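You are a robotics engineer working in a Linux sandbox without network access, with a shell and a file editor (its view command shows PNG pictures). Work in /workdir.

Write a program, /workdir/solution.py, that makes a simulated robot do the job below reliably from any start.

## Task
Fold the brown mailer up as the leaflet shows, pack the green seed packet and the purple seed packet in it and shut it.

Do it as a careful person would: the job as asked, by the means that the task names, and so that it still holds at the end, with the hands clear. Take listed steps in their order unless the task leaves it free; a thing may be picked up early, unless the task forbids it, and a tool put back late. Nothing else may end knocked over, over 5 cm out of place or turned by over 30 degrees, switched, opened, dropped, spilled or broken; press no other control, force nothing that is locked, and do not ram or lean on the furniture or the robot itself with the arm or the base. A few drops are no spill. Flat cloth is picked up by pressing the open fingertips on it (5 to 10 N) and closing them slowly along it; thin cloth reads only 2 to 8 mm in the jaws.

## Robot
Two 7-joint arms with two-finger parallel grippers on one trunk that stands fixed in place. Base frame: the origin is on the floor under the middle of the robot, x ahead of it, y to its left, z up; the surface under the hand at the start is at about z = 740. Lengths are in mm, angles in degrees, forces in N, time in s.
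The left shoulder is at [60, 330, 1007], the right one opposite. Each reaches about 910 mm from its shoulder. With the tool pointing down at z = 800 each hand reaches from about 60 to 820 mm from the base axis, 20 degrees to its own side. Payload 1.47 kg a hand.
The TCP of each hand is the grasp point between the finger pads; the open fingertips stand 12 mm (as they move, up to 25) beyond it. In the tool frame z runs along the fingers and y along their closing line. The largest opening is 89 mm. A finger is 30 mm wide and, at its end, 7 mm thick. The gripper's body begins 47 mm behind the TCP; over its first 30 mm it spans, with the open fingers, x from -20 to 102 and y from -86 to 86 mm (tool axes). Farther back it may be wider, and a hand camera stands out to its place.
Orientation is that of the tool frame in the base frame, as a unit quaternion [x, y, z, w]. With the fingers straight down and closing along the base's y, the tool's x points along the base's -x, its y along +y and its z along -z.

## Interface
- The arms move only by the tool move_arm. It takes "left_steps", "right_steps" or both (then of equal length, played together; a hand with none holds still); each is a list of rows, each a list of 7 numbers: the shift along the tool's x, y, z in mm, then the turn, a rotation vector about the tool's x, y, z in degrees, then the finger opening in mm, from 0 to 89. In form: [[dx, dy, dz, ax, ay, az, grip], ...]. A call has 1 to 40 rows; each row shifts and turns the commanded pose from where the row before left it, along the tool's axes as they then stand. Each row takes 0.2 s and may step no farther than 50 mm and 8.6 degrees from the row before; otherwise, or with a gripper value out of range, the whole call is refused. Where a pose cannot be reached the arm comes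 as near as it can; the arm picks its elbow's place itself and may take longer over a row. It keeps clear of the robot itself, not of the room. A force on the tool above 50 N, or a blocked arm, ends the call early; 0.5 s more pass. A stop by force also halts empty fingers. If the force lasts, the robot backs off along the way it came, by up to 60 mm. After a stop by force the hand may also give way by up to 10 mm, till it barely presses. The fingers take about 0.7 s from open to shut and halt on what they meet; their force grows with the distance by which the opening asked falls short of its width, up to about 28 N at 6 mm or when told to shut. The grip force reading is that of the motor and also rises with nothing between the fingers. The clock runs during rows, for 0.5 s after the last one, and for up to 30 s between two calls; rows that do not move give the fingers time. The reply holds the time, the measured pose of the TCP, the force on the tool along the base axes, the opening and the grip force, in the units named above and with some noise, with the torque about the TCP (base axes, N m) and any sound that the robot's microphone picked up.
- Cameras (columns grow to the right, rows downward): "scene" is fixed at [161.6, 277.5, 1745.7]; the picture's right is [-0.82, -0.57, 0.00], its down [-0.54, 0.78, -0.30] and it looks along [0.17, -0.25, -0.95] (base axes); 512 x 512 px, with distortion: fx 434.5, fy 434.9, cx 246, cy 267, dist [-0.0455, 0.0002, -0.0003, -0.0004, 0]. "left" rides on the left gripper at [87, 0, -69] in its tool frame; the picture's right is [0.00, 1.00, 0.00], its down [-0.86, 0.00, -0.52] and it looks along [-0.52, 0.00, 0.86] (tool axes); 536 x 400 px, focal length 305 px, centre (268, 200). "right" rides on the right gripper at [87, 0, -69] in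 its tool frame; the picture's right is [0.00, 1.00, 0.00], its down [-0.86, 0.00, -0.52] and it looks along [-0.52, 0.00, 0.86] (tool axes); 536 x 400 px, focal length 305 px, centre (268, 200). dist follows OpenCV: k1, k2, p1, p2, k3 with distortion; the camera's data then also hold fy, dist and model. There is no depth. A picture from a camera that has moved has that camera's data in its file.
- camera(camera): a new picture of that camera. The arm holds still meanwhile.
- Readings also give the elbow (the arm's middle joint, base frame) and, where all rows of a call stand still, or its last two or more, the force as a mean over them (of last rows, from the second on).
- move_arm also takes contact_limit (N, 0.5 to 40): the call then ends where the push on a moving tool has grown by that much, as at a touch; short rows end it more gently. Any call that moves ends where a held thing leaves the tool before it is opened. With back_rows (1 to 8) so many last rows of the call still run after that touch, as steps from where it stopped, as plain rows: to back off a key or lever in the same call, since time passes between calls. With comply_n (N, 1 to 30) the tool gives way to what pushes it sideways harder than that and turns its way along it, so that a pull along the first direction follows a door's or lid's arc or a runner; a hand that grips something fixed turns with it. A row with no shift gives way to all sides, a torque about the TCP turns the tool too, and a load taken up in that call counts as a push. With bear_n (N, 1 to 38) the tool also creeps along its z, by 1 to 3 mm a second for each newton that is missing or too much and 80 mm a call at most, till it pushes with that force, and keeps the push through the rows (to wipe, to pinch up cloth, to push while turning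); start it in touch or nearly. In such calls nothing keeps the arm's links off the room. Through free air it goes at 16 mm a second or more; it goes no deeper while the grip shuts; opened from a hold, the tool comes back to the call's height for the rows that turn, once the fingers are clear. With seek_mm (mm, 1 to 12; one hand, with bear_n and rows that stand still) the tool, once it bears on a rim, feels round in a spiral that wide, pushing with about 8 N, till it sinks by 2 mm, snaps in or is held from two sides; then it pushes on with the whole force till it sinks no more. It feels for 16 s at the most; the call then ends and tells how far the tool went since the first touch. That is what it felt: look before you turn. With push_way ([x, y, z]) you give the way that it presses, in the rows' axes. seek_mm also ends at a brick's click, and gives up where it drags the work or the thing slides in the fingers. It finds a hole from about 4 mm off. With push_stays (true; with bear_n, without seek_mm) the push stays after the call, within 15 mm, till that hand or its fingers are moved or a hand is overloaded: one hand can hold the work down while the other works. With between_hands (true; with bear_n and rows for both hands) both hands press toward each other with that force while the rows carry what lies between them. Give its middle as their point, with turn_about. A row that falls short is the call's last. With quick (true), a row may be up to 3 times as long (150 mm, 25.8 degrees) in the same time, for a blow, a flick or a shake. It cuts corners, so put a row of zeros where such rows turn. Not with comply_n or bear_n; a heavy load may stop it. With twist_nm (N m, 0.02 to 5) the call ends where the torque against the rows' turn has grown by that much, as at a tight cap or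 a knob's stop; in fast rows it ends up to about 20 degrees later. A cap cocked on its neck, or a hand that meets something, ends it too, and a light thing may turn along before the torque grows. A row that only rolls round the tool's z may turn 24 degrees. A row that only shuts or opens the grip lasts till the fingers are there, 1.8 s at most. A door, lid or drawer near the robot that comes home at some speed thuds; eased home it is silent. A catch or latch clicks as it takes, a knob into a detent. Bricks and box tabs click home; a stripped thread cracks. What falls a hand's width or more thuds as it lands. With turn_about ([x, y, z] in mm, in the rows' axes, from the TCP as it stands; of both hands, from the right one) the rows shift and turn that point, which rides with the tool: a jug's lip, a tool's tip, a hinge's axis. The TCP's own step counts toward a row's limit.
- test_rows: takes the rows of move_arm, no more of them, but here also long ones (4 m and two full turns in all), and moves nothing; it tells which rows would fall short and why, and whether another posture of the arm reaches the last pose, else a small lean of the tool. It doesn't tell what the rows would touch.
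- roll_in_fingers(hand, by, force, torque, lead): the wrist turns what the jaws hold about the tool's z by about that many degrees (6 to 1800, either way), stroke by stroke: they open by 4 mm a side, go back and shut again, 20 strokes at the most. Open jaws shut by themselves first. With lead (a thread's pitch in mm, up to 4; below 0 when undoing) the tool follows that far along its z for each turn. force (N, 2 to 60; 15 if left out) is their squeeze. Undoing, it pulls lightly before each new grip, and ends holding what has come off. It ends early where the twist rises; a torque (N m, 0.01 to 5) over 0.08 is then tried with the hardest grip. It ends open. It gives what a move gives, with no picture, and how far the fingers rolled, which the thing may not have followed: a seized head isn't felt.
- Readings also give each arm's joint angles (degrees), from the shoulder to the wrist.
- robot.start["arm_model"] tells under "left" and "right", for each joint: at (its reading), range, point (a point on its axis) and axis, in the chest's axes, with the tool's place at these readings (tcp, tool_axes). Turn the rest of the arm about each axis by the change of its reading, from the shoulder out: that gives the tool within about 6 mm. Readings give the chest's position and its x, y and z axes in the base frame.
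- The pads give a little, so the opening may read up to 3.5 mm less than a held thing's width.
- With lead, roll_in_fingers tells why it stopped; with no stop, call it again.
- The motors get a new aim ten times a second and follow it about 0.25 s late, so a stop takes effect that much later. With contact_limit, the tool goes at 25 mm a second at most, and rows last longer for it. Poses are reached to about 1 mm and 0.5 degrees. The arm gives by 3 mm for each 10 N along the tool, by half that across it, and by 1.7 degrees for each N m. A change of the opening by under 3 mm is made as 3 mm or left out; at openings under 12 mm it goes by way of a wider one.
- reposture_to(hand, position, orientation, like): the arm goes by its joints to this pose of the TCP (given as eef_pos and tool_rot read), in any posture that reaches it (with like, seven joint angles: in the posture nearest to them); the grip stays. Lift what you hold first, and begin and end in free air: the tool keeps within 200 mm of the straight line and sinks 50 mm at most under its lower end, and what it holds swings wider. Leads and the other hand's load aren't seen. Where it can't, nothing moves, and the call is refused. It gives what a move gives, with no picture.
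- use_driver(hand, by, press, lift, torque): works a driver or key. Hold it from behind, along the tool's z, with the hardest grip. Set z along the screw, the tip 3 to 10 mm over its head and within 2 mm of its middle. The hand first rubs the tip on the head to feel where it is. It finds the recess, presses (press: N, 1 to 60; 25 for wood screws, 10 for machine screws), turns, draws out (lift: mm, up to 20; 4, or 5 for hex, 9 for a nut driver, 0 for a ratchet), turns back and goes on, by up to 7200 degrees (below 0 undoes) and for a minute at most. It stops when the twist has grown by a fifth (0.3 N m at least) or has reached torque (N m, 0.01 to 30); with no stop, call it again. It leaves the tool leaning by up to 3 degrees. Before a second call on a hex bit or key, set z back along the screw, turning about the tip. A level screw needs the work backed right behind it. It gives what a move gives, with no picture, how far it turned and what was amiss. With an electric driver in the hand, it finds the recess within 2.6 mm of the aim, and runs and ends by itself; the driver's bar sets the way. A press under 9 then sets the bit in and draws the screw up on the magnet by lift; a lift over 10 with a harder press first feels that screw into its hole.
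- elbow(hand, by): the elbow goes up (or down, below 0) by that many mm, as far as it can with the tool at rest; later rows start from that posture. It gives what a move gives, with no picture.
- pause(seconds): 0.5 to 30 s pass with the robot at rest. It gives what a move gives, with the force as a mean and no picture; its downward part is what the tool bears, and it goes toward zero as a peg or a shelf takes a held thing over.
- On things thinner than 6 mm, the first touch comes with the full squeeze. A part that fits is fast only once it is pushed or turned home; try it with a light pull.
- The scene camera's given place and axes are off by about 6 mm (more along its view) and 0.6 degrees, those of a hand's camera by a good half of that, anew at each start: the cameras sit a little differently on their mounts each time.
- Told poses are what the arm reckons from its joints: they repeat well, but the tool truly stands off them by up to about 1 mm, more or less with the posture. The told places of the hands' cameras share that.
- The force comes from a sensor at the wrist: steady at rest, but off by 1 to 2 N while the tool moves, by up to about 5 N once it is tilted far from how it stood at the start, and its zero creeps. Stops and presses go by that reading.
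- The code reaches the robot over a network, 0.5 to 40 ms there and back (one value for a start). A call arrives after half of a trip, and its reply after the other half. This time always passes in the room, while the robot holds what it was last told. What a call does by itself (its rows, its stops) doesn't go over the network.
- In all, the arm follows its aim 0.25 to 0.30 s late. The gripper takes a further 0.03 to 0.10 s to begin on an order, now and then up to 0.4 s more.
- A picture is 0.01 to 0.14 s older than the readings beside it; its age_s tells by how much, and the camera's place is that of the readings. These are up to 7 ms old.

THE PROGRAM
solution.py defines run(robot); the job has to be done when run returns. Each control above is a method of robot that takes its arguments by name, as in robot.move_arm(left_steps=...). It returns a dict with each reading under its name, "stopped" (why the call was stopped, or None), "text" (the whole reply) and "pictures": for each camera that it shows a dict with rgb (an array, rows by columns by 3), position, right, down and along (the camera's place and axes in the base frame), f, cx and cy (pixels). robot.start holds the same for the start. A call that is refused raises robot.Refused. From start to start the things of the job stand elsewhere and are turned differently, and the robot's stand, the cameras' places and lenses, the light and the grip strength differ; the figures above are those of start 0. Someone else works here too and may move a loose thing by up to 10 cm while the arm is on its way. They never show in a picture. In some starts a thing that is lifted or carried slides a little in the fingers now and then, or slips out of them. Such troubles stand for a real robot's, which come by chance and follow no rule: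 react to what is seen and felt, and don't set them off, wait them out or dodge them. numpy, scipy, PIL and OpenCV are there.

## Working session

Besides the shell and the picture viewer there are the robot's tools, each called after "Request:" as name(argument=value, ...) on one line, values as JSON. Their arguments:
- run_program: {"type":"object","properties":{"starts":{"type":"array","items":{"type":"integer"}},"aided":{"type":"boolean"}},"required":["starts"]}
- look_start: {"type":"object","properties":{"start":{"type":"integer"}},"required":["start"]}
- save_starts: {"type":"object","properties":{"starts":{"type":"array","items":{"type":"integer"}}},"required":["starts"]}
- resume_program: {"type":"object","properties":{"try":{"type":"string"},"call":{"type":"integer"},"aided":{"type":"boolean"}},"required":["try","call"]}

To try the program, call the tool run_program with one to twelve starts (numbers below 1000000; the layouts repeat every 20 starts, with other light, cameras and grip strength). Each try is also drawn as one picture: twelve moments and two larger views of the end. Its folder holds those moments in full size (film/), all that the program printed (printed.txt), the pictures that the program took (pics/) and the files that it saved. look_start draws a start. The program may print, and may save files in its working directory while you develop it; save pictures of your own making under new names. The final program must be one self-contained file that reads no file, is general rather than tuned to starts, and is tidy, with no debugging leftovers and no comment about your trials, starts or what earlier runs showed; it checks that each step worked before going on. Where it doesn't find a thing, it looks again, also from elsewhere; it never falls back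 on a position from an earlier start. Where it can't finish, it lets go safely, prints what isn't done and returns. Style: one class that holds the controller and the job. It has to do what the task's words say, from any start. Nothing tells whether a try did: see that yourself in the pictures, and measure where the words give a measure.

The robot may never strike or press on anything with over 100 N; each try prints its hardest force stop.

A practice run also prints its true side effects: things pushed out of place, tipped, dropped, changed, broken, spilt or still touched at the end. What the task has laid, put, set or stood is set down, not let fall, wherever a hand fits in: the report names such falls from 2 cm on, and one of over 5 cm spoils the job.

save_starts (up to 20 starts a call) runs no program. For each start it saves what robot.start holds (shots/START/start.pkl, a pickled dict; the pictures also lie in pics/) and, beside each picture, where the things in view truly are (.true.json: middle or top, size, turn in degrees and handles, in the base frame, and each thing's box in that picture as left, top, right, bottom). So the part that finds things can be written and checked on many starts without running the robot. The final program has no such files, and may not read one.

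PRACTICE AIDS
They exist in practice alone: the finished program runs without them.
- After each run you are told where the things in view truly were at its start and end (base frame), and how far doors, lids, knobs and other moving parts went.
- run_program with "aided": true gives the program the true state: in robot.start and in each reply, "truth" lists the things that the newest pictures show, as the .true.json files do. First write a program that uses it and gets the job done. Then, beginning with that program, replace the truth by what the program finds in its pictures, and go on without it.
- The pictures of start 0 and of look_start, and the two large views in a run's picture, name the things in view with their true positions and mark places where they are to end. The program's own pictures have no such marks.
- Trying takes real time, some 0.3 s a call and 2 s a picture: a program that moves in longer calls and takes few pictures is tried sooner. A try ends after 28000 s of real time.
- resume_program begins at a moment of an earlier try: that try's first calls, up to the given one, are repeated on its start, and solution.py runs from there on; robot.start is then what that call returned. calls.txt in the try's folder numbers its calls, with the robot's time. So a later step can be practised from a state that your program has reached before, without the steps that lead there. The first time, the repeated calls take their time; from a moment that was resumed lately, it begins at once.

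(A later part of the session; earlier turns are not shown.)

```bash
cd /workdir; cat src/c_motion.py
```

```text
class Packer:
    """The controller and the job. A step that doesn't work out raises RuntimeError."""

    def __init__(self, robot):
        self.robot = robot
        self.reading = robot.start
        self.arms = {hand: self.read_arm(hand) for hand in SIGN}
        self.aim = {hand: self.measured(hand) for hand in SIGN}
        self.zero = {hand: np.zeros(3) for hand in SIGN}
        self.duty = dict.fromkeys(SIGN)
        self.load = dict.fromkeys(SIGN)
        self.seated = np.zeros(2)
        self.clicked = False
        self.white = {hand: np.ones(3) for hand in SIGN}
        self.mount = {hand: np.zeros(6) for hand in SIGN}
        self.table = 740.0
        self.survey_views = []
        self.blocked = np.ones(MAP_POINTS.shape[:2], bool)
        self.support = ~self.blocked
        self.heights = np.full(self.blocked.shape, 120.0)
        self.place = None
        self.angles = dict.fromkeys(NAMES, 0.0)
        self.packets = {}
        self.packed = []
        self.done = set()
        self.locked = {side + ' rim' for side in SIGN}
        self.shunned = []

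    # ------------------------------------------------------------------------- kinematics

    def read_arm(self, hand):
        model = self.robot.start['arm_model'][hand]
        chest, axes = vec(*self.robot.start['chest position']), np.array(self.robot.start['chest axes'])
        return dict(at=vec(*model['at']), range=np.array(model['range']),
                    point=np.array(model['point']) @ axes + chest, axis=unit(np.array(model['axis']) @ axes),
                    tcp=vec(*model['tcp']) @ axes + chest, tool=(np.array(model['tool_axes']) @ axes).T)

    def forward(self, hand, joints):
        """TCPs, tool axes, and points and directions of the joints' axes, for rows of joint angles."""
        arm = self.arms[hand]
        rotation, shift = np.tile(np.eye(3), (len(joints), 1, 1)), np.zeros((len(joints), 3))
        points, axes = [], []
        for point, axis, angle in zip(arm['point'], arm['axis'], (joints - arm['at']).T):
            points.append(rotation @ point + shift)
            axes.append(rotation @ axis)
            rotation = rotation @ turn(axis, angle)
            shift = points[-1] - rotation @ point
        return rotation @ arm['tcp'] + shift, rotation @ arm['tool'], np.stack(points, 1), np.stack(axes, 1)

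    def solve(self, hand, positions, tools):
        """Joint angles with the elbow up for rows of tool poses, and the degrees they have to spare."""
        arm = self.arms[hand]
        joints = np.tile(vec(0, 0, 0, 110, 0, 70, 0), (len(positions), 1))
        joints[:, 0] = bearing(positions - 250 * tools[:, :, 2] - arm['point'][0]) * np.sign(arm['axis'][0, 2])
        _, now, _, axes = self.forward(hand, joints)
        joints[:, 6] = np.degrees(np.arctan2(dot(np.cross(now[:, :, 0], tools[:, :, 0]), axes[:, 6]),
                                             dot(now[:, :, 0], tools[:, :, 0])))
        used = [0, 1, 3, 4, 5, 6]
        for _ in range(16):
            tcp, now, points, axes = self.forward(hand, joints)
            miss = np.c_[(positions - tcp) / 300, Rotation.from_matrix(tools @ now.transpose(0, 2, 1)).as_rotvec()]
            slopes = np.concatenate([np.cross(axes, tcp[:, None] - points) / 300, axes], 2)[:, used]
            change = np.degrees(np.linalg.solve(slopes @ slopes.transpose(0, 2, 1) + 1e-3 * np.eye(6),
                                                slopes @ miss[..., None])[..., 0])
            joints[:, used] += change * np.minimum(1, 20 / (np.abs(change).max(1, keepdims=True) + 1e-9))
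        joints[:, 6] = wrap(joints[:, 6])
        # The elbow must not come straight, nor the wrist in line with the forearm.
        low = np.maximum(arm['range'][:, 0], (-180, -180, -180, 22, -180, 5, -180))
        spare = np.minimum(joints - low, arm['range'][:, 1] - joints).min(1)
        wrist_out = np.linalg.norm((points[:, 4:] - arm['point'][0])[..., :2], axis=-1).min(1)
        sound = (np.linalg.norm(miss, axis=1) < 0.01) & (wrist_out > 150) & (points[:, 4:, 0].min(1) > 60)
        return joints, np.where(sound, spare, -1)

    def spare(self, hand, poses):
        return self.solve(hand, np.array([p[0] for p in poses]), np.array([p[1] for p in poses]))[1]

    def joints(self, hand):
        return vec(*self.reading[hand + '_joint angles'])

    def links(self, hand, joints):
        """Points along the forearm, at the flange and the elbow, and along the upper arm, for rows of joint angles."""
        _, _, points, axes = self.forward(hand, joints)
        shoulder, _, upper, elbow, wrist, _, flange = np.split(points, 7, axis=1)
        up = axes[:, 4:5] * np.sign(dot(axes[:, 4:5], elbow - wrist))[..., None]
        return np.concatenate([wrist + np.arange(0, 301, 60)[:, None] * up, flange, elbow,
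                               shoulder + vec(0.3, 0.65, 1)[:, None] * (upper - shoulder)], 1)

    # ----------------------------------------------------------------------------- moving

    def call(self, control, **arguments):
        """Calls a control of the robot, and keeps its readings and what it has heard."""
        reply = getattr(self.robot, control)(**arguments)
        self.clicked |= 'click' in reply['text']
        if 'left_eef_pos' in reply:
            self.reading = reply
        return reply

    def measured(self, hand):
        return (vec(*self.reading[hand + '_eef_pos']), Rotation.from_quat(self.reading[hand + '_tool_rot']).as_matrix(),
                float(np.clip(self.reading[hand + '_width'], 0, 89)))

    def world(self, pose, place=None):
        x, y, yaw = self.place if place is None else place
        return moved(swung(pose, np.zeros(3), turn(Z, yaw)), (x, y, self.table))

    def local(self, pose):
        x, y, yaw = self.place
        return swung(moved(pose, -vec(x, y, self.table)), np.zeros(3), turn(Z, -yaw))

    def tare(self, hand):
        self.zero[hand] = vec(*self.reading[hand + '_wrist_force'])

    def force(self, hand):
        """The force on a hand since it was tared, in the mailer's axes."""
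        return turn(Z, -self.place[2]) @ (vec(*self.reading[hand + '_wrist_force']) - self.zero[hand])

    def move(self, paths, step=30, sweep=8, rest=0, limit=None):
        """Leads hands together through base-frame poses. False if a push of limit N ended it."""
        ends = {hand: [self.aim[hand]] for hand in paths}
        for goals in zip(*paths.values()):
            count = max(steps_between(way[-1], goal, step, sweep) for way, goal in zip(ends.values(), goals))
            for way, goal in zip(ends.values(), goals):
                way += between(way[-1], goal, count)
        ends = {hand: way[1:] + way[-1:] * rest for hand, way in ends.items()}
        options = {} if limit is None else {'contact_limit': limit}
        while any(ends.values()):
            rows = {hand + '_steps': rows_through([self.aim[hand]] + way[:40]) for hand, way in ends.items()}
            self.call('move_arm', **rows, **options)
            why = self.reading['stopped'] or ('out of reach' in self.reading['text'] and 'a pose is out of reach')
            row = re.search(r'row (\d+)', why or '')
            played = int(row.group(1)) if row else 40
            self.aim.update({hand: way[:played][-1] for hand, way in ends.items()})
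            if why:
                rest_of_way = {hand: way[played - 1:] or way[-1:] for hand, way in ends.items()}
                return not self.after_stop(why, paths, limit) and self.move(rest_of_way, step, sweep, 0, limit)
            ends = {hand: way[40:] for hand, way in ends.items()}
        return True

    def after_stop(self, why, moving, limit):
        """A stop takes the push off both hands: renews the holder's. True if it was a touch."""
        meant = dict(self.aim)
        self.aim = {hand: opened(self.measured(hand), meant[hand][2]) for hand in SIGN}
        touch = bool(limit) and 'changed' in why
        if 'held thing left' in why:
            if any(self.load[hand] for hand in moving):
                raise RuntimeError('the packet slipped out of the fingers')
            if any(self.duty[hand] == 'pinch' and self.reading[hand + '_width'] < 1.2 for hand in moving):
                raise RuntimeError('the front wall slipped out of the fingers')
        elif not touch:
            if 'reach' in why or 'blocked' in why:
                self.shun_place()
            raise RuntimeError(why)
        for hand in SIGN:
            if self.duty[hand] and hand not in moving:
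                self.move({hand: [meant[hand]]})
        return touch

    def shun_place(self):
        """The next try of this step is to have the mailer stand elsewhere."""
        if self.place is not None:
            self.shunned.append(self.place)

    def go(self, hand, poses, **options):
        """Leads a hand through mailer-frame poses."""
        return self.move({hand: [self.world(pose) for pose in poses]}, **options)

    def ease(self, hand, poses, limit=12, **options):
        """The same, where nothing should resist."""
        if not self.go(hand, poses, limit=limit, **options):
            raise RuntimeError(f'the {hand} hand met something in its way')

    def nudge(self, hand, shift, **options):
        return self.go(hand, [moved(self.local(self.aim[hand]), shift)], **options)

    def set_grip(self, hand, opening):
        self.move({hand: [opened(self.aim[hand], opening)]}, rest=3)
        return self.reading[hand + '_width']

    def bear(self, hand, push, level=True):
        """Creeps until the hand presses down with that force; with level, without a side force."""
        give = vec(0.15 * level, 0.15 * level, 0.28)
        for _ in range(8):
            miss = push * Z - self.force(hand)
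            if abs(miss[2]) < max(1, 0.15 * push) and np.abs(miss * give).max() < 0.7:
                return
            self.nudge(hand, np.clip(-give * miss, -4, 4))
        if self.force(hand)[2] < 0.25 * push:
            raise RuntimeError(f'the {hand} hand found nothing to press on')

    def clearances(self, hand, poses):
        """For each base-frame pose: the room to the mailer, the other hand, its arm and the table."""
        other = OTHER[hand]
        mailer = np.zeros((1, 3)) if self.place is None else mailer_points(self.shape())
        fellow, links = hand_boxes(self.aim[other]), self.links(other, self.joints(other)[None])[0]
        joints, spare = self.solve(hand, np.array([p[0] for p in poses]), np.array([p[1] for p in poses]))
        heights = self.with_packets(self.heights)
        for pose, own_links, degrees in zip(poses, self.links(hand, joints), spare):
            boxes = hand_boxes(pose)
            if self.load[hand]:
                held = (pose[0] + 17 * pose[1][:, 2], PACKET / 2, pose[1] @ turn(Y, 15))
                boxes = [np.concatenate([part, [extra]]) for part, extra in zip(boxes, held)]
            corners = box_points(boxes, CORNERS)
            yield vec(box_distances(boxes, mailer).min(), box_distances(boxes, box_points(fellow)).min(),
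                      arm_room(boxes, own_links, fellow, links) if degrees > 0 else -1000,
                      (corners[:, 2] - self.table - map_value(heights, corners)).min())

    def detours(self, hand, start, goal, free, thorough):
        """Ways to try: (pose after the start, pose before the goal, least height, bulge between them)."""
        homeward = unit((self.arms[hand]['point'][0] - (start[0] + goal[0]) / 2) * (0.3, 1, 0))
        if not thorough:
            for back, height, aside in ((0, 0, 0), (0, 110, 0), (0, 180, 0), (70, 0, 0), (70, 180, 0), (0, 260, 0),
                                        (0, 180, 110), (70, 260, 0), (70, 180, 110), (0, 260, 110), (70, 260, 110)):
                out, into = (moved(p, -back * (p[0][2] < self.table + 180) * p[1][:, 2]) for p in (start, goal))
                yield out, into, height, aside * homeward
            return
        chance = np.random.default_rng(0)
        shifts = chance.uniform((-150, -150, 0), (150, 150, 120), (30, 3))
        outs, intos = ([end] + [moved(end, shift) for shift in shifts if free([end, moved(end, shift)])]
                       for end in (start, goal))
        for _ in range(80):
            yield (outs[chance.integers(len(outs))], intos[chance.integers(len(intos))],
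                   chance.choice((0, 0, 180, 260, 320)), chance.uniform(0, 150) * homeward + chance.uniform(0, 60) * Z)

    def route(self, hand, goal, thorough=False):
        """A free way to a base-frame pose, or None. The wrist turns as its joints allow."""
        start, first = self.aim[hand], self.joints(hand)
        last, spare = self.solve(hand, goal[0][None], goal[1][None])
        at_start, at_goal = self.clearances(hand, [start, goal])
        if spare[0] < 3 or (at_goal[:3] < (0, 0, 12)).any():
            return None

        def free(way):
            # A hand that starts or ends in a tight spot may be as close on its way out or in.
            poses = [p for a, b in zip(way, way[1:]) for p in between(a, b, steps_between(a, b, 25, 15))]
            for pose, room in zip(poses, self.clearances(hand, poses)):
                allowed = [ends - 3 + 0.15 * np.linalg.norm(pose[0] - end[0])
                           for ends, end in ((at_start, start), (at_goal, goal))]
                if (room < np.minimum(14, np.minimum(*allowed))).any():
                    return False
            return True

        shares = np.linspace(0, 1, 11)
        tools = self.forward(hand, first + shares[:, None] * (last - first))[1]
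        tools = [start[1], *Rotation.from_matrix(tools[1:-1]).as_matrix(), goal[1]]
        for out, into, height, bulge in self.detours(hand, start, goal, free, thorough):
            a, b = (p + max(0, self.table + height - p[2]) * Z for p in (out[0], into[0]))
            way = [(a + k * (b - a) + min(1, 4 * k, 4 - 4 * k) * bulge, tool, goal[2] if k else start[2])
                   for k, tool in zip(shares, tools)]
            way = [start, out, *way, into, goal]
            if free(way):
                way = [pose for before, pose in zip(way, way[1:])
                       if np.linalg.norm(pose[0] - before[0]) > 0.1 or pose[1] is not before[1]] or [goal]
                if 'fall short' not in self.call('test_rows', **{hand + '_steps': rows_through([start] + way)})['text']:
                    return way
        return None

    def travel(self, hand, *goals):
        """Takes a hand through free air to the first of the base-frame poses that it can get to."""
        for thorough in (False, False, True):
            way = next(filter(None, (self.route(hand, goal, thorough) for goal in goals)), None)
            if way:
                self.move({hand: way}, step=25 if self.load[hand] else 45, sweep=8.5, rest=1)
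                self.straighten(hand, way[-1])
                self.aim[hand] = opened(self.measured(hand), way[-1][2])
                return
            if not self.duty[OTHER[hand]]:
                self.withdraw(OTHER[hand])
        self.shun_place()
        raise RuntimeError(f'the {hand} hand finds no free way')

    def straighten(self, hand, pose):
        """Takes the arm by its joints to a pose in free air, unless its elbow is up there already."""
        position, axes, _ = pose
        joints = self.solve(hand, position[None], axes[None])[0][0]
        if np.abs(joints - self.joints(hand)).max() > 30 and not self.load[hand]:
            with suppress(self.robot.Refused):
                self.call('reposture_to', hand=hand, position=position.tolist(), like=joints.tolist(),
                          orientation=Rotation.from_matrix(axes).as_quat().tolist())
                self.aim[hand] = opened(pose, self.aim[hand][2])

    def home(self, hand):
        return vec(330, 420 * SIGN[hand], self.table + 330), down(0), self.aim[hand][2]

    def withdraw(self, hand):
        """Takes an idle hand up and out of the way."""
        goal = self.home(hand)
        if np.linalg.norm(self.aim[hand][0] - goal[0]) > 5:
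            way = self.route(hand, goal) or self.route(hand, goal, thorough=True)
            self.move({hand: way or []}, step=45, sweep=8.5)

    def back_off(self):
        """Lets go of everything and draws both hands out of the work, for a fresh try."""
        for hand in sorted(SIGN, key=lambda h: self.duty[h] is not None):
            try:
                self.aim[hand] = opened(self.measured(hand), self.aim[hand][2])
                if self.load[hand] and self.reading[hand + '_width'] > 10:
                    self.move({hand: [moved(self.aim[hand], (self.table - self.aim[hand][0][2]) * Z)]}, limit=4)
                    self.set_grip(hand, 62)
                elif self.aim[hand][2] < 10 and self.reading[hand + '_width'] > 1.5:
                    self.set_grip(hand, self.reading[hand + '_width'] + 18)
                self.load[hand] = self.duty[hand] = None
                position, axes, _ = self.aim[hand]
                if position[2] < self.table + 200:
                    self.move({hand: [moved(self.aim[hand], 35 * Z - 50 * axes[:, 2])]}, step=12)
            except (RuntimeError, self.robot.Refused) as trouble:
                print(f'backing off: {trouble}')
            self.load[hand] = self.duty[hand] = None
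```

```bash
cd /workdir; cat src/d_vision.py src/d2_finding.py
```

```text
    # ----------------------------------------------------------------------------- seeing

    def snap(self, hand):
        """A picture of a hand's camera, once the arm has settled, with what is needed to measure in it."""
        self.call('pause', seconds=0.5)
        picture = self.call('camera', camera=hand)['pictures'][hand]
        view = dict(picture, hand=hand, hands=[hand_boxes(self.measured(h)) for h in SIGN],
                    axes=np.array([picture['right'], picture['down'], picture['along']]))
        return self.develop(view)

    def develop(self, view):
        """Adds maps of card, table, the flutes in cut edges and the packets' colours to a view."""
        rgb = cv2.GaussianBlur(np.float32(view['rgb']), (0, 0), 0.7) * self.white[view['hand']]
        red, green, blue = cv2.split(np.float32(rgb))
        light = red + green + blue + 1
        warmth, greenness = (red - blue) / light, green / light
        plain = (greenness > 0.29) & (greenness < 0.43) & (light > 90)
        slope_y, slope_x = np.gradient(np.log(light + 40))
        a, b, c = (cv2.GaussianBlur(q, (0, 0), 1.6) for q in (slope_x ** 2, slope_x * slope_y, slope_y ** 2))
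        corners = np.sqrt(np.maximum((a + c) / 2 - np.hypot((a - c) / 2, b), 0))
        view.update(warmth=warmth,
                    card=np.float32(plain & (warmth > 0.08)),
                    table=np.float32(plain & (warmth < -0.04) & (blue - red > 9)),
                    flutes=np.float32(np.clip(corners / 0.04 - 0.25, 0, 2)),
                    green=np.float32((green > 1.1 * red + 5) & (green > 1.15 * blue + 5) & (light > 80)),
                    purple=np.float32((red > 1.03 * green + 3) & (blue > 1.1 * green + 8) & (light > 60)))
        return view

    def project(self, view, points, mount=None):
        """Pixels of base-frame points; mount holds the camera's small shift and turn."""
        mount = self.mount[view['hand']] if mount is None else mount
        seen = (points - view['position']) @ view['axes'].T
        seen = seen + np.cross(np.radians(mount[3:]), seen) + mount[:3]
        x, y = np.moveaxis(np.clip(seen[..., :2] / np.maximum(seen[..., 2:], 1e-3), -2, 2), -1, 0)
        if view.get('dist') is not None:
            k1, k2, p1, p2, k3 = view['dist']
            r2 = x * x + y * y
            grow = 1 + r2 * (k1 + r2 * (k2 + r2 * k3))
            x, y = (x * grow + 2 * p1 * x * y + p2 * (r2 + 2 * x * x),
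                    y * grow + 2 * p2 * x * y + p1 * (r2 + 2 * y * y))
        return np.stack([x * view['f'] + view['cx'], y * view.get('fy', view['f']) + view['cy']], -1) - 0.5

    def shape(self, place=None, angles=None):
        """The panels' rotations and shifts in the base frame."""
        x, y, yaw = self.place if place is None else place
        rotations, shifts = folded(self.angles if angles is None else angles)
        return turn(Z, yaw) @ rotations, shifts @ turn(Z, -yaw) + vec(x, y, self.table)

    def edges(self, view, shape, among=slice(None)):
        """The outline samples that a view shows: those against the table, and fluted ones facing it.

        Returns their panels, flat points, pixels, outward directions in the picture, and which of
        them stand against the table.
        """
        panels, flat = EDGE_PANEL[among], EDGE_POINT[among]
        eye, points = vec(*view['position']), carried(shape, panels, flat)
        outward, face = np.einsum('nij,nj->ni', shape[0][panels], EDGE_NORMAL[among]), shape[0][panels, :, 2]
        distance, rays = np.linalg.norm(points - eye, axis=1), unit(points - eye)
        across = unit(np.cross(np.cross(face, outward), rays))
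        across *= np.where(dot(across, outward) < 0, -1, 1)[:, None]
        behind = card_depth(shape, eye, unit(points + 4.5 * across - eye))
        fluted = EDGE_FLUTED[among] & (dot(outward, rays) < -0.7) & (behind > distance + 8) & (distance > 120)
        free = np.isinf(behind) & ~fluted
        shown = (free | fluted) & (card_depth(shape, eye, rays) > distance - 5)
        for boxes in view['hands']:
            shown &= box_depth(boxes, eye, rays, 3) > distance
        flat = flat + np.outer(free * np.sign(dot(across, face)), Z * CARD / 2)
        points = carried(shape, panels, flat)
        pixels = self.project(view, points)
        shown &= np.all((pixels > 6) & (pixels < vec(*view['flutes'].shape[::-1]) - 7), axis=1)
        normals = unit(self.project(view, points + across) - pixels)
        return panels[shown], flat[shown], pixels[shown], normals[shown], free[shown]

    @staticmethod
    def match_edges(view, pixels, normals, free, span):
        """How far out from each pixel the picture's edge lies, and whether there is one."""
        steps = np.arange(-span - 3, span + 3.1, 0.5)
        line = pixels[:, None] + steps[:, None] * normals[:, None]
        warmth, card, table, flutes = (sample(view[key], line) for key in ('warmth', 'card', 'table', 'flutes'))
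        border = np.clip((warmth[:, 4:-8] - warmth[:, 8:-4]) / 0.16, 0, None) * card[:, :-12] * table[:, 12:]
        strength = np.where(free[:, None], border, flutes[:, 6:-6])
        steps = steps[6:-6]
        best = (strength * (1 - 0.4 * np.abs(steps) / span)).argmax(1)
        weight = strength ** 2 * (np.abs(steps - steps[best, None]) <= 1.5) + 1e-9
        return weight @ steps / weight.sum(1), strength[np.arange(len(best)), best] > 0.3

    def fit(self, views, spans=(9, 5, 3), calibrate=False):
        """Adjusts the mailer's place and fold angles, or the camera mounts, to the views' edges.

        Returns the share of the edges in view that the pictures bear out.
        """
        bent = [n for n in NAMES if self.angles[n] or (n == 'lid' and self.angles['back wall'])]
        names = [] if calibrate else [n for n in bent if n not in self.locked]
        hands = list(SIGN) if calibrate else []
        values = np.r_[self.place, [self.angles[n] for n in names], np.ravel([self.mount[h] for h in hands])]
        prior = np.r_[values[:3 + len(names)], np.zeros(6 * len(hands))]
        leeway = np.r_[50, 50, 30, [2.5] * len(names), [3, 3, 6, 0.4, 0.4, 0.4] * len(hands)]

        def unpack(v):
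            return (v[:3], {**self.angles, **dict(zip(names, v[3:]))},
                    {**self.mount, **dict(zip(hands, v[3 + len(names):].reshape(-1, 6)))})

        def misses(v):
            place, angles, mount = unpack(v)
            shape = self.shape(place, angles)
            return np.concatenate([
                dot(self.project(view, carried(shape, panels, flat), mount[view['hand']]) - targets, normals)
                for view, panels, flat, targets, normals in matches])

        for span in spans:
            matches, expected = [], 0
            for view in views:
                panels, flat, pixels, normals, free = self.edges(view, self.shape())
                offset, found = self.match_edges(view, pixels, normals, free, span)
                targets = pixels + offset[:, None] * normals
                matches.append((view, panels[found], flat[found], targets[found], normals[found]))
                known = sum(sample(view[key], pixels + 4 * normals) for key in ('card', 'table')) > 0.5
                expected += (found | known).sum()
            miss = misses(values)
            if len(miss) < 30:
                return 0.0
            slopes = np.column_stack([(misses(values + 0.01 * e) - miss) / 0.01 for e in np.eye(len(values))])
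            change = np.zeros(len(values))
            for width in np.linspace(span, span / 3, 6):
                weight = 0.3 / (1 + ((miss + slopes @ change) / width) ** 2) ** 2
                change = np.linalg.solve(slopes.T * weight @ slopes + np.diag(leeway ** -2.0),
                                         (prior - values) / leeway ** 2 - slopes.T * weight @ miss)
            values = values + change
            self.place, self.angles, self.mount = unpack(values)
        return (np.abs(misses(values)) < 1.5).sum() / expected

    def search(self, views, middle, extent):
        """Moves the mailer to the place within middle +- extent where it covers card best."""
        points = carried(folded(self.angles), FACE_PANEL[::2], FACE_POINT[::2])
        maps = [cv2.blur(1.5 * view['card'] - 0.5 * view['table'] - 0.5, (7, 7)) for view in views]
        for extent, step in ((extent, (20, 20, 12)), ((20, 20, 12), (5, 5, 3))):
            places = middle + grid(*(np.arange(-e, e + 1, s) for e, s in zip(extent, step)))
            scores = [sum(sample(image, self.project(view, spread(points, part) + self.table * Z), -0.4).sum(1)
                          for view, image in zip(views, maps))
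                      for part in np.array_split(places, len(places) // 2000 + 1)]
            middle = places[np.concatenate(scores).argmax()]
        self.place = vec(*middle[:2], wrap(middle[2]))

    def silhouette(self, view, solids):
        """The pixels covered by convex solids, each given by its corners."""
        covered = np.zeros(view['card'].shape, np.uint8)
        for corners in solids:
            cv2.fillConvexPoly(covered, cv2.convexHull(np.int32(16 * self.project(view, corners))), 1, shift=4)
        return covered > 0

    def scan(self, view, name, low, high):
        """Sets a fold's angle to the one between low and high that the view bears out best."""
        hands = np.vstack([box_points(boxes, CORNERS) for boxes in view['hands']]).reshape(-1, 8, 3)
        ahead = ((hands - view['position']) @ view['axes'][2]).min(1) > 10
        evidence = (2 * view['card'] - 1) * ~self.silhouette(view, hands[ahead])
        among = np.isin(EDGE_PANEL, hanging_on(name))
        angles, scores = np.arange(low, high + 1, 2.0), []
        for angle in angles:
            shape = self.shape(angles={**self.angles, name: angle})
            _, _, pixels, _, free = self.edges(view, shape, among)
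            flutes = np.minimum(sample(view['flutes'], pixels[~free]), 1) - 0.5
            covered = self.silhouette(view, [corners @ rotation.T + shift
                                             for corners, rotation, shift in zip(PANEL_CORNERS, *shape)])
            scores.append(flutes.sum() + evidence[covered].sum() / 20 - 0.03 * abs(angle - self.angles[name]))
        self.angles[name] = angles[np.argmax(scores)]

    def glance(self, hand, *folds):
        """Measures the mailer from where the hand stands; folds are (name, low, high) to search.

        False, with nothing changed, if the picture doesn't bear the result out.
        """
        view = self.snap(hand)
        place, angles = self.place, dict(self.angles)
        for moved_away in (False, True):
            if moved_away:
                self.search([view], place, (120, 120, 48))
            self.fit([view], (14, 7))
            for name, low, high in folds:
                self.scan(view, name, low, high)
            if self.fit([view]) > 0.55:
                self.note_packets([view])
                return True
            self.place, self.angles = place, dict(angles)
        return False

    def look(self, hand, *folds):
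        """Measures the mailer from above, trying other places if need be."""
        s = SIGN[hand]
        eyes = [(-15, 110 * s, 330), (-100, 130 * s, 330), (-15, 200 * s, 320), (-150, 40 * s, 360), (90, 160 * s, 350)]
        if not self.duty[OTHER[hand]]:
            self.withdraw(OTHER[hand])
        for first in range(3):
            poses = [self.world(looking(vec(*eye), (0, 35 * s, 20), azimuth * s))
                     for eye in eyes[first:] + eyes[:first] for azimuth in (90, 50, 0, -45)]
            self.travel(hand, *(pose for pose, spare in zip(poses, self.spare(hand, poses)) if spare > 15))
            if self.glance(hand, *folds):
                return
        raise RuntimeError('the mailer is not seen as it should be')

    def overview(self, sides, x=440):
        """Pictures of the table from high up, each hand at the given y."""
        views = []
        for hand, y in sides.items():
            eye = vec(x, y, self.table + 450)
            self.travel(hand, *(looking(eye, eye - Z, azimuth, 89) for azimuth in (0, 30, -30)))
            views.append(self.snap(hand))
            self.set_grip(hand, 0)
            views.append(self.snap(hand))
        return views

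    def survey(self):
        """Finds the flat blank, calibrates both cameras on it, and maps the table."""
        views = []
        self.place = None
        for hand in SIGN:
            self.straighten(hand, self.home(hand))
        for left, right, x in ((270, -150, 440), (80, -330, 520), (450, 20, 520)):
            views += self.overview({'right': right, 'left': left} if right < 0 else {'left': left, 'right': right}, x)
            self.search(views[::2], vec(450, 50, 0), (280, 460, 180))
            if self.fit(views[::2], (14, 12, 9, 6, 4), calibrate=True) > 0.6:
                break
            self.place, self.mount = None, {hand: np.zeros(6) for hand in SIGN}
        else:
            raise RuntimeError('no flat mailer in sight')
        self.angles = dict.fromkeys(NAMES, 0.0)
        for hand in SIGN:
            self.withdraw(OTHER[hand])
            shoulder, middle = self.arms[hand]['point'][0], self.world((vec(60, 0, 330), np.eye(3), 0))[0]
            away = (middle - shoulder) * (1, 1, 0)
            eye = middle - max(0, np.linalg.norm(away) - 560) * unit(away)
            for way in (-1, 1):
                self.travel(hand, *(looking(eye, eye - Z, bearing(away) + way * a) for a in (70, 50, 30)))
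                views.append(self.snap(hand))
        self.balance(views)
        self.survey_views = views
        self.calibrate()
        self.blocked[:] = True
        self.note_packets(views)
        self.map_table(views)

    def balance(self, views):
        """Takes each camera's colour cast out, by the colour of the card."""
        points = carried(self.shape(), FACE_PANEL, FACE_POINT)
        for hand in SIGN:
            colours = []
            for view in (v for v in views if v['hand'] == hand):
                pixels = self.project(view, points)
                pixels = np.round(pixels[sample(view['card'], pixels) > 0.99]).astype(int)
                colours += list(view['rgb'][pixels[:, 1], pixels[:, 0]])
            if len(colours) > 50:
                self.white[hand] = vec(175, 145, 103) / np.median(colours, axis=0)
        for view in views:
            self.develop(view)

    def calibrate(self):
        if self.fit(self.survey_views, (12, 9, 6, 4, 3), calibrate=True) < 0.75:
            self.mount = {hand: np.zeros(6) for hand in SIGN}
            raise RuntimeError('the pictures of the blank do not agree')

    def map_table(self, views):
        """Marks as blocked all that no view shows to be bare table, mailer or packet."""
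        floor = np.dstack([MAP_POINTS, np.full(self.blocked.shape, self.table)])
        bare = np.any([sample(view['table'], self.project(view, floor)) > 0.9 for view in views], axis=0)
        bare = cv2.morphologyEx(np.uint8(bare), cv2.MORPH_OPEN, np.ones((2, 2), np.uint8)) > 0
        own = distance_to(map_of(np.vstack([mailer_points(self.shape())]
                                           + [packet_points(p) for p in self.packets.values()]))) < 13
        free = cv2.morphologyEx(np.uint8(bare | own), cv2.MORPH_CLOSE, np.ones((5, 5), np.uint8))
        parts = cv2.connectedComponents(free)[1]
        free = parts == map_value(parts, self.place)
        top = cv2.fillConvexPoly(np.zeros(free.shape, np.uint8), cv2.convexHull(cv2.findNonZero(np.uint8(free & bare))), 1)
        # Between the robot and the table's front edge there is neither table nor obstacle.
        front = np.where(top.any(0), top.argmax(0), len(top))
        front = np.minimum(front, np.median(front[front < len(top)]) + 4)
        self.support = distance_to(top == 0) > 8
        self.blocked = ~free & (np.arange(len(top))[:, None] > front + 1)
        self.heights = self.height_map(0)

    def height_map(self, margin):
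        """How high the hands must keep: things near free table count as low, those further in as tall."""
        inside = distance_to(distance_to(self.blocked) > margin)
        return np.where(inside > 0, np.clip(1.4 * inside, 100, 260), -2.0)

    def with_packets(self, heights, margin=5):
        held = list(self.load.values()) + self.packed
        loose = [packet_points(place) for colour, place in self.packets.items() if colour not in held]
        if not loose:
            return heights
        return np.maximum(heights, np.where(distance_to(map_of(np.vstack(loose))) <= margin, PACKET[2], -2))

    def packet_overlap(self, view, outline, middle, axes):
        """Intersection over union of a blob's outline and a packet's, as the view would show it."""
        hull = cv2.convexHull(np.float32(self.project(view, middle + (CORNERS * PACKET / 2) @ axes.T)))
        shared = cv2.intersectConvexConvex(hull, outline)[0]
        return shared / (cv2.contourArea(hull) + cv2.contourArea(outline) - shared + 1e-9)

    @staticmethod
    def blobs(view, colour):
        """Convex outlines of the patches of a colour."""
        mask = cv2.morphologyEx(np.uint8(view[colour]), cv2.MORPH_OPEN, np.ones((2, 2), np.uint8))
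        mask = cv2.morphologyEx(mask, cv2.MORPH_CLOSE, np.ones((7, 7), np.uint8))
        hulls = map(cv2.convexHull, cv2.findContours(mask, cv2.RETR_EXTERNAL, cv2.CHAIN_APPROX_SIMPLE)[0])
        return [np.float32(hull) for hull in hulls if cv2.contourArea(hull) > 600]

    @staticmethod
    def climb(score, start, step):
        """The values near start with the best score, and that score."""
        simplex = start + np.vstack([np.zeros(len(start)), np.diag(step)])
        best = minimize(lambda v: -score(v), start, method='Nelder-Mead',
                        options=dict(initial_simplex=simplex, xatol=0.2, fatol=1e-3))
        return best.x, -best.fun

    def in_mailer(self, x, y):
        return (turn(Z, -self.place[2]) @ vec(x - self.place[0], y - self.place[1], 0))[:2]

    def in_box(self, x, y):
        return bool(np.all(np.abs(self.in_mailer(x, y)) < (49, 72)))

    def floor_at(self, x, y):
        """The height of what a packet lies on there."""
        return self.table + self.in_box(x, y) * (CARD + PACKET[2] * len(self.packed))

    def find_packet(self, view, colour):
        """(match, place) for each packet of a colour that a view shows lying flat, the best first."""
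        found = []
        for outline in self.blobs(view, colour):
            corners = outline.reshape(-1, 2)
            middle = corners.mean(0)
            ray = vec(*(middle - (view['cx'], view['cy'])) / view['f'], 1) @ view['axes']
            x, y = self.place[:2]
            for _ in range(2):
                z = self.floor_at(x, y) + PACKET[2] / 2
                x, y, _ = view['position'] + ray * (z - view['position'][2]) / min(ray[2], -0.1)
            ring = middle + (corners - middle) * 1.25
            if sum(sample(view[key], ring) for key in ('table', 'card')).mean() < 0.5 and not self.in_box(x, y):
                continue

            def score(v):
                return self.packet_overlap(view, outline, vec(v[0], v[1], z), turn(Z, v[2]))

            start = max((vec(x, y, yaw) for yaw in range(0, 180, 20)), key=score)
            if score(start) > 0.4:
                place, match = self.climb(score, start, (6, 6, 10))
                if match > (0.7 if self.in_box(x, y) else 0.84):
                    found.append((match, place))
        return sorted(found, key=lambda f: -f[0])

    def note_packets(self, views):
        """Keeps the places of the loose packets up to date."""
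        for colour in COLOURS:
            if colour not in self.packed and colour not in self.load.values():
                found = [f for view in views for f in self.find_packet(view, colour)]
                if found:
                    self.packets[colour] = max(found, key=lambda f: f[0])[1]

    # --------------------------------------------------------------------------- planning

    def postures(self, hand, poses, places):
        """For mailer-frame poses at each place: the degrees to spare, and the arm's links in that frame."""
        turns, origins = turn(Z, places[:, 2])[:, None], places * (1, 1, 0) + self.table * Z
        positions = spread(np.array([p[0] for p in poses]), places) + self.table * Z
        joints, spare = self.solve(hand, positions.reshape(-1, 3),
                                   (turns @ np.array([p[1] for p in poses])).reshape(-1, 3, 3))
        spare = spare.reshape(len(places), -1).min(1)
        spare[np.ptp(joints[:, 6].reshape(len(places), -1), axis=1) > 150] = -1
        links = self.links(hand, joints).reshape(len(places), len(poses), -1, 3)
        return spare, (links - origins[:, None, None]) @ turns

    def workable(self, hand, strokes, places, least):
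        """Those places at which the arms can make the strokes, with so many degrees and mm to spare."""
        for poses, hold in strokes:
            if not len(places):
                break
            spare, links = self.postures(hand, poses, places)
            if hold:
                other_spare, other_links = self.postures(OTHER[hand], [hold], places)
                rooms = [arm_room(hand_boxes(pose), links[:, k], hand_boxes(hold), other_links[:, 0]) - 10
                         for k, pose in enumerate(poses)]
                spare = np.min([spare, other_spare, *rooms], axis=0)
            places = places[spare > least]
        return places

    def is_flat(self):
        return self.angles['front wall'] < 45

    def carriers(self, place):
        """The hands that can take the mailer to a place: both while it is flat, else one, or none."""
        places = self.place + np.linspace(0, 1, 4)[:, None] * (place - self.place)
        if self.is_flat():
            return list(SIGN) * (len(self.workable('left', [([slide_hold(1)], slide_hold(-1))], places, 3)) == 4)
        for hand in sorted(SIGN, key=lambda h: (self.duty[h] != 'pinch', -SIGN[h] * place[1])):
            poses = [self.world(wall_pinch(SIGN[hand], bool(self.packed)), p) for p in places]
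            if self.postures(hand, [self.local(pose) for pose in poses], self.place[None])[0][0] > 8:
                return [hand]
        return []

    def best_place(self, step, side, heights, least):
        """(cost, place, points swept) for the nearest place with room and reach for a step, or None."""
        strokes, feet = needs(step, SIGN[side])
        body = np.maximum(mailer_points(folded(self.angles))[::3], (-np.inf, -np.inf, 0))
        cloud = np.vstack([body] + [box_points(hand_boxes(pose), CORNERS)
                                    for poses, hold in strokes for pose in poses + [hold] if pose])
        places = np.vstack([self.place, grid(np.arange(280, 561, 15), np.arange(-200, 361, 15), np.arange(-40, 61, 10))])
        places = places[map_value(self.support, spread(np.c_[feet, np.zeros(len(feet))], places)).all(1)]
        for place in self.shunned:
            places = places[apart(places, place) > 45]
        for points in (cloud[::7], cloud):
            places = places[(points[:, 2] + 1 > map_value(heights, spread(points, places))).all(1)]
        for batch in np.array_split(places[np.argsort(apart(places, self.place))], len(places) // 60 + 1):
            for place in self.workable(side, strokes, batch, least):
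                # On its way the flat blank may turn less than the hands do.
                shares = np.linspace(0, 1, 6)[:, None]
                shares = np.vstack([shares * (1, 1, 1), shares * (0.9, 0.9, 0.6 if self.is_flat() else 1)])
                passed = spread(body, self.place + shares * (place - self.place))
                crossed = (passed[..., 2] < map_value(heights, passed)).sum(1)
                if apart(place, self.place) == 0 or (crossed.max() <= crossed[0] and self.carriers(place)):
                    return apart(place, self.place), place, np.vstack([*passed, spread(cloud, place)[0]])
        return None

    def station(self, step, sides):
        """Puts the mailer where one of these hands can do a step, and returns that hand.

        Packets that leave no such place are moved out of the way first.
        """
        for spare_packets, margin, least in ((True, 10, 15), (True, 8, 9), (False, 10, 12), (False, 3, 6)):
            heights = self.height_map(margin)
            heights = self.with_packets(heights, margin + 3) if spare_packets else heights
            plans = {side: self.best_place(step, side, heights, least) for side in sides}
            plans = {side: plan for side, plan in plans.items() if plan}
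            if plans:
                break
        else:
            raise RuntimeError('there is no room on the table for this step')
        side = min(plans, key=lambda s: plans[s][0] + 60 * (self.duty[s] == 'pinch'))
        cost, place, swept = plans[side]
        if not spare_packets:
            room = distance_to(map_of(swept[swept[:, 2] < PACKET[2] + 8]))
            for colour in list(self.packets):
                if colour not in self.packed and map_value(room, packet_points(self.packets[colour])).min() < 16:
                    self.park(colour, room, place)
        for _ in range(5):
            if cost < 12 or not self.carriers(place):
                break
            self.bring(place)
            cost = apart(self.place, place)
        if cost > 20:
            raise RuntimeError('the mailer does not follow the hands')
        return side
```

```bash
cd /workdir; sed -n 1,330p src/e_job.py
```

```text
    # ---------------------------------------------------------------- holding the mailer

    def hover(self, hand, pose):
        """Takes a hand to a mailer-frame pose, and makes sure there that the mailer hasn't moved."""
        confirmed = False
        for _ in range(4):
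            place = self.place
            self.travel(hand, self.world(pose))
            if self.duty[OTHER[hand]] or confirmed:
                return
            if not self.glance(hand):
                self.look(hand)
                confirmed = np.abs(self.place - place).max() < 5
            elif np.abs(self.place - place).max() < 5:
                self.place = place
                return
        raise RuntimeError('the mailer does not keep its place')

    def hold(self, hand, pose, push):
        """Presses the mailer down on the table."""
        self.hover(hand, moved(pose, 55 * Z))
        self.go(hand, [moved(pose, 15 * Z)], step=20)
        self.tare(hand)
        self.duty[hand] = 'press'
        self.go(hand, [moved(pose, -8 * Z)], step=4, limit=3)
        self.bear(hand, push)
        return lowest_tip(self.local(self.measured(hand)))[2] - lowest_tip(pose)[2]

    def pinch(self, hand):
        """Takes the front wall between the fingers; the other hand then lets go of it."""
        if self.duty[hand] == 'pinch':
            return
        s = SIGN[hand]
        pose = opened(wall_pinch(s, bool(self.packed)), 40)
        entry = moved(pose, -30 * cosd(self.angles['front wall']) * X)
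        self.hover(hand, moved(entry, (0, 14 * s, 60)))
        self.duty[hand] = 'pinch'
        self.ease(hand, [entry], limit=8)
        self.go(hand, [opened(pose, 14)])
        self.tare(hand)
        if not 1.2 < self.set_grip(hand, 0) < 6:
            raise RuntimeError('the fingers missed the front wall')
        self.angles['front wall'] = 90.0
        if self.duty[OTHER[hand]] == 'pinch':
            self.let_go(OTHER[hand])
        self.bear(hand, 8, level=False)

    def let_go(self, hand):
        if self.duty[hand] == 'pinch':
            self.nudge(hand, 2 * Z)
            self.set_grip(hand, 30)
            self.nudge(hand, (0, 15 * SIGN[hand], 65), step=20)
        elif self.duty[hand]:
            self.bear(hand, 5)
            self.nudge(hand, 45 * Z, step=12)
        self.duty[hand] = None

    def bring(self, place):
        """Slides the mailer to a place: by its front wall, or pressed under both hands while flat."""
        hands = self.carriers(place)
        if len(hands) == 1:
            self.pinch(hands[0])
            self.withdraw(OTHER[hands[0]])
            self.nudge(hands[0], 3 * Z)
        else:
            for hand in hands:
                self.hold(hand, slide_hold(SIGN[hand]), 8)
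        places = self.place + np.linspace(0, 1, 7)[1:, None] * (place - self.place)
        self.move({hand: [self.world(self.local(self.aim[hand]), p) for p in places] for hand in hands},
                  step=12, sweep=4)
        self.place = place
        for hand in hands:
            if self.duty[hand] == 'press':
                self.let_go(hand)
            elif self.reading[hand + '_width'] < 1.2:
                raise RuntimeError('the front wall slipped out of the fingers')
            else:
                self.bear(hand, 8, level=False)
        self.look(self.idle_hand())

    def drive_home(self, hand, poses, most, seconds):
        """Drives a fold on until it resists, and holds it there so that the crease sets."""
        for pose in poses:
            self.go(hand, [pose], step=8)
            if np.linalg.norm(self.force(hand)) > most:
                break
        self.call('pause', seconds=min(seconds, 30))

    def check(self, name, least):
        if self.angles[name] < least:
            raise RuntimeError(f'the {name} stands at {self.angles[name]:.0f} degrees only')

    # ---------------------------------------------------------------------------- folding

    def fold_front(self, attempt):
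        """A pad bites the front wall's edge and lifts it; the finger then folds it well over."""
        ears = [side + ' front ear' for side in SIGN]
        if attempt:
            self.look('right', ('front wall', 0, 100))
            if self.angles['front wall'] < 50:
                self.angles.update(dict.fromkeys(ears, 0.0))
        hand = self.station('front', SIGN)
        s, holder = SIGN[hand], OTHER[hand]
        height = self.hold(holder, BASE_HOLD, 25) + 0.9
        if abs(height) > 1.5 and not attempt:
            self.table += height
            self.calibrate()
        self.travel(hand, self.world(moved(front_bite(s), (-6, 0, 70))))
        self.glance(hand)
        start = 15 if self.is_flat() else self.angles['front wall'] - 15
        if self.is_flat() and not any(self.lift_edge(hand, bite) for bite in (11, 13, 15)):
            raise RuntimeError('the front wall does not come up')
        self.go(hand, [moved(front_push(s, start), (-14, 0, 30)), moved(front_push(s, start), -8 * X)], step=15)
        self.tare(hand)
        self.go(hand, [front_push(s, a) for a in np.arange(start, 141, 5)], step=8)
        self.drive_home(hand, [front_push(s, a) for a in (145, 149, 153, 157)], 15, 15 + 5 * attempt)
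        self.angles.update(dict.fromkeys(ears, -14.0), **{'front wall': 85.0})
        self.go(hand, [front_push(s, a) for a in range(145, 60, -10)], step=12)
        self.nudge(hand, FRONT_RETREAT)
        self.look(hand, ('front wall', 0, 100))
        self.check('front wall', 72)
        self.let_go(holder)

    def lift_edge(self, hand, bite):
        """True if the edge has stayed on the pad all the way up."""
        pose = moved(front_bite(SIGN[hand]), -6 * X)
        self.go(hand, [moved(pose, 25 * Z), moved(pose, 5 * Z)], step=15)
        self.tare(hand)
        self.nudge(hand, -6 * Z, step=3)
        self.bear(hand, 2.5, level=False)
        self.nudge(hand, 6 * X, step=3)
        for _ in range(10):
            push, _, weight = self.force(hand) * (-1, 1, 1)
            missing = bite - (push - 0.5 * max(0, weight))
            if missing < 0.7:
                break
            self.nudge(hand, (min(2, 0.6 * missing), 0, np.clip(0.2 * (weight - 2), -0.5, 0.5)))
        pose = self.local(self.aim[hand])
        self.go(hand, [moved(pose, (60 - 60 * cosd(a), 0, 60 * sind(a) + 1)) for a in (12, 24, 36, 48)], step=20)
        lifted = self.force(hand)[0] < -1.2
        self.nudge(hand, (-38, 0, 0), step=10)
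        return lifted

    def fold_back(self, attempt):
        """The crease is broken by swinging the base up; then the wall is pushed well over."""
        self.look('right' if attempt else self.idle_hand(), ('back wall', 0, 100), ('front wall', 40, 100))
        hand = self.station('back', SIGN)
        s, holder = SIGN[hand], OTHER[hand]
        self.pinch(hand)
        self.look(holder)
        if self.angles['back wall'] < 25:
            self.hold(holder, back_hold(-s), 18)
            grasp = moved(self.local(self.aim[hand]), 2 * Z)
            self.go(hand, [base_raised(grasp, a) for a in range(0, 101, 10)], step=15, rest=10)
            self.go(hand, [base_raised(grasp, a) for a in range(90, 29, -10)], step=15)
            self.let_go(holder)
            self.go(hand, [base_raised(grasp, a) for a in (20, 10, 0)], step=10)
            self.angles['back wall'] = 40.0
            self.look(holder, ('back wall', 0, 70))
            self.check('back wall', 25)
        self.hold(holder, side_hold(-s), 25)
        self.let_go(hand)
        self.look(hand)
        start = min(self.angles['back wall'] - 8, 65)
        entry = back_entry(s, start)
        self.travel(hand, self.world(entry[0]))
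        self.go(hand, entry[1:])
        self.tare(hand)
        self.go(hand, [back_push(s, a) for a in np.arange(start, 141, 5)], step=15)
        self.drive_home(hand, [back_push(s, a) for a in (145, 149, 153, 157)], 13, 15 + 5 * attempt)
        self.go(hand, back_retreat(s), step=12)
        self.angles.update({'back wall': 85.0, 'left back ear': -7.0, 'right back ear': -7.0})
        self.look(hand, ('back wall', 20, 100))
        self.check('back wall', 80)
        self.pinch(hand)
        self.let_go(holder)

    def idle_hand(self):
        return min(SIGN, key=lambda hand: (self.duty[hand] is not None, -SIGN[hand] * self.place[1]))

    def take_up(self, step, sides, *folds):
        """Readies a step on one of these sides: the mailer placed, and pinched by the other hand."""
        hand = self.station(step, sides)
        self.pinch(OTHER[hand])
        self.look(hand, *((f'{hand} {name}', low, high) for name, low, high in folds))
        return hand

    def sides_without(self, part):
        return [side for side in SIGN if f'{side} {part}' not in self.done]

    def fold_ears(self, attempt):
        """A fingertip sweeps each ear of one side almost flat against its wall."""
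        if attempt:
            self.look(self.idle_hand())
        hand = self.take_up('ears', self.sides_without('ears'), ('front ear', -50, 120), ('back ear', -50, 120))
        self.turn_ears_in(hand)
        self.done.add(f'{hand} ears')

    def turn_ears_in(self, hand):
        s, ears = SIGN[hand], {f'{hand} back ear': 1, f'{hand} front ear': -1}
        for seconds in (6, 20, 30):
            short = [name for name in ears if self.angles[name] < 85]
            if not short:
                return
            for name in short:
                start = np.clip(self.angles[name] - 25, -60, 30)
                way = [ear_push(s, ears[name], a) for a in (*np.linspace(start, 90, 10), *range(95, 166, 10))]
                self.travel(hand, self.world(ear_entry(s, ears[name], start)))
                self.go(hand, way[:1], step=15)
                self.go(hand, way[1:], step=10)
                self.call('pause', seconds=seconds)
                self.go(hand, way[-2:9:-1] + [moved(way[10], (0, 15 * s, 5)), moved(way[10], (0, 60 * s, 70))], step=15)
                self.angles[name] = 92.0
            self.look(hand, *((name, -50, 120) for name in ears))
        for name in ears:
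            self.check(name, 80)

    def fold_side(self, attempt):
        """Stands one side wall up, rolls its inner wall down over the ears and seats the tab."""
        sides = self.sides_without('side')
        if attempt:
            self.look(self.idle_hand(), *((f'{side} {part}', 0, 100) for side in sides for part in ('wall', 'inner wall')))
        begun = [side for side in sides if self.angles[f'{side} wall'] > 30]
        hand = self.take_up('side', begun or sides)
        s, wall = SIGN[hand], f'{hand} wall'
        if self.angles[wall] < 30:
            self.look(hand, (f'{hand} front ear', 40, 120), (f'{hand} back ear', 40, 120))
            self.turn_ears_in(hand)
        if self.angles[wall] < LATCHED and len(sides) == 2:
            self.right_back_wall(hand)
        if self.angles[wall] < 30:
            self.stand_side_up(hand)
        if self.angles[wall] < LATCHED:
            self.clicked = False
            self.roll_side_in(hand, 10 + 5 * attempt)
        else:
            astride = opened(side_clamp(s)[0], 30)
            self.travel(hand, self.world(moved(astride, 66 * Z)))
            self.tare(hand)
            self.ease(hand, [astride])
        self.drag_tab_down(hand)
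        self.seat_tab(hand)
        if not self.clicked and attempt < 3:
            raise RuntimeError(f'the {hand} tab has not clicked home')
        self.done.add(f'{hand} side')
        held = ['front wall', 'back wall'] + [name for name in NAMES if hand in name and 'wing' not in name]
        self.angles.update(dict.fromkeys(held, 90.0))
        self.locked.update(held)

    def right_back_wall(self, hand):
        """While the back wall leans back, its ears stand in the way of the rims."""
        way = back_righting(SIGN[hand])
        self.travel(hand, self.world(way[0]))
        self.go(hand, way[1:], step=15, rest=25)
        self.go(hand, way[-2::-1], step=20)
        self.angles['back wall'] = 85.0

    def stand_side_up(self, hand):
        """The holding hand tips the mailer, so that the other can get under its side."""
        s, holder, wall = SIGN[hand], OTHER[hand], f'{hand} wall'
        sweep, grasp = side_sweep(s), self.local(self.aim[holder])
        self.travel(hand, self.world(moved(sweep[0], 60 * Z)))
        tilted = moved(swung(grasp, -78.5 * s * Y, turn(X, 10 * s)), 2 * Z)
        self.move({hand: [self.world(sweep[0])], holder: [self.world(tilted)]}, step=15, sweep=3)
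        self.go(hand, sweep[1:2], step=10)
        self.move({hand: [self.world(sweep[2])], holder: [self.world(grasp)]}, sweep=3)
        self.bear(holder, 12, level=False)
        self.go(hand, sweep[3:5], step=10)
        self.ease(hand, sweep[5:], limit=15, rest=15)
        self.go(hand, sweep[-2:5:-1] + [side_pose(s, 130, 100, 45, 0), side_pose(s, 170, 130, 45, 0)], step=15)
        self.angles.update({wall: 50.0, f'{hand} rim': 35.0, f'{hand} inner wall': 5.0})
        self.look(hand, (wall, 0, 90), (f'{hand} inner wall', 0, 70))
        self.check(wall, 30)

    def roll_side_in(self, hand, seconds):
        """The rim's crease is set first: it then presses the tab into its slot as that comes over it."""
        s = SIGN[hand]
        catch = side_catch(s)
        self.travel(hand, self.world(moved(catch[0], (0, 10 * s, 55))))
        self.go(hand, catch[:1], step=15)
        self.tare(hand)
        self.ease(hand, catch[1:], limit=15)
        self.drive_home(hand, rim_crease(s), 10, seconds)
        for pose in side_roll(s):
            if np.linalg.norm(self.force(hand)) > 12 or self.reading[hand + '_width'] > self.aim[hand][2] + 10:
                self.set_grip(hand, min(89, self.reading[hand + '_width'] + 15))
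                raise RuntimeError(f'the {hand} side jams')
            self.ease(hand, [pose], limit=20, sweep=4)

    def drag_tab_down(self, hand):
        """Clamped against the ears, the inner wall has its tab over the slot; the pads drag it in."""
        wall = f'{hand} wall'
        if self.set_grip(hand, 0) > 20:
            raise RuntimeError(f'the {hand} inner wall does not lie against the ears')
        self.go(hand, side_clamp(SIGN[hand]), sweep=2, rest=1)
        top = self.measured(hand)[0][2]
        for _ in range(12):
            push = self.force(hand)
            if top - self.measured(hand)[0][2] > 3 or np.linalg.norm(push) > 40:
                break
            self.nudge(hand, 0.1 * push * (1, 1, 0) - np.clip(0.25 * (42 - push[2]), 1, 3) * Z)
        self.move({hand: [opened(self.measured(hand), 0)]})
        self.set_grip(hand, 25)
        self.nudge(hand, 66 * Z, step=20)
        self.angles.update({f'{hand} {part}': 90.0 for part in ('wall', 'rim', 'inner wall', 'front ear', 'back ear')})
        self.look(hand, (wall, 30, 94))
        if self.angles[wall] < LATCHED:
            self.angles.update({f'{hand} rim': 55.0, f'{hand} inner wall': 60.0})
            raise RuntimeError(f'the {hand} side springs open again')
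        self.angles[wall] = 90.0

    def seat_tab(self, hand):
        """Presses on the rim, so that the tab goes all the way home."""
        self.travel(hand, *map(self.world, over_rim(SIGN[hand])))
        self.nudge(hand, -27 * Z, step=8)
        self.tare(hand)
        self.bear(hand, 22, level=False)
        if not self.clicked:
            self.bear(hand, 34, level=False)
        self.nudge(hand, 40 * Z, step=15)
        self.angles['back wall'] = 90.0
        self.look(hand, (f'{hand} wall', 30, 94))
        self.check(f'{hand} wall', LATCHED)

    # ---------------------------------------------------------------------------- packing

    def seek_packet(self, colour):
        """Looks over the table, from several places, for a packet that isn't where it was."""
        self.packets.pop(colour, None)
```

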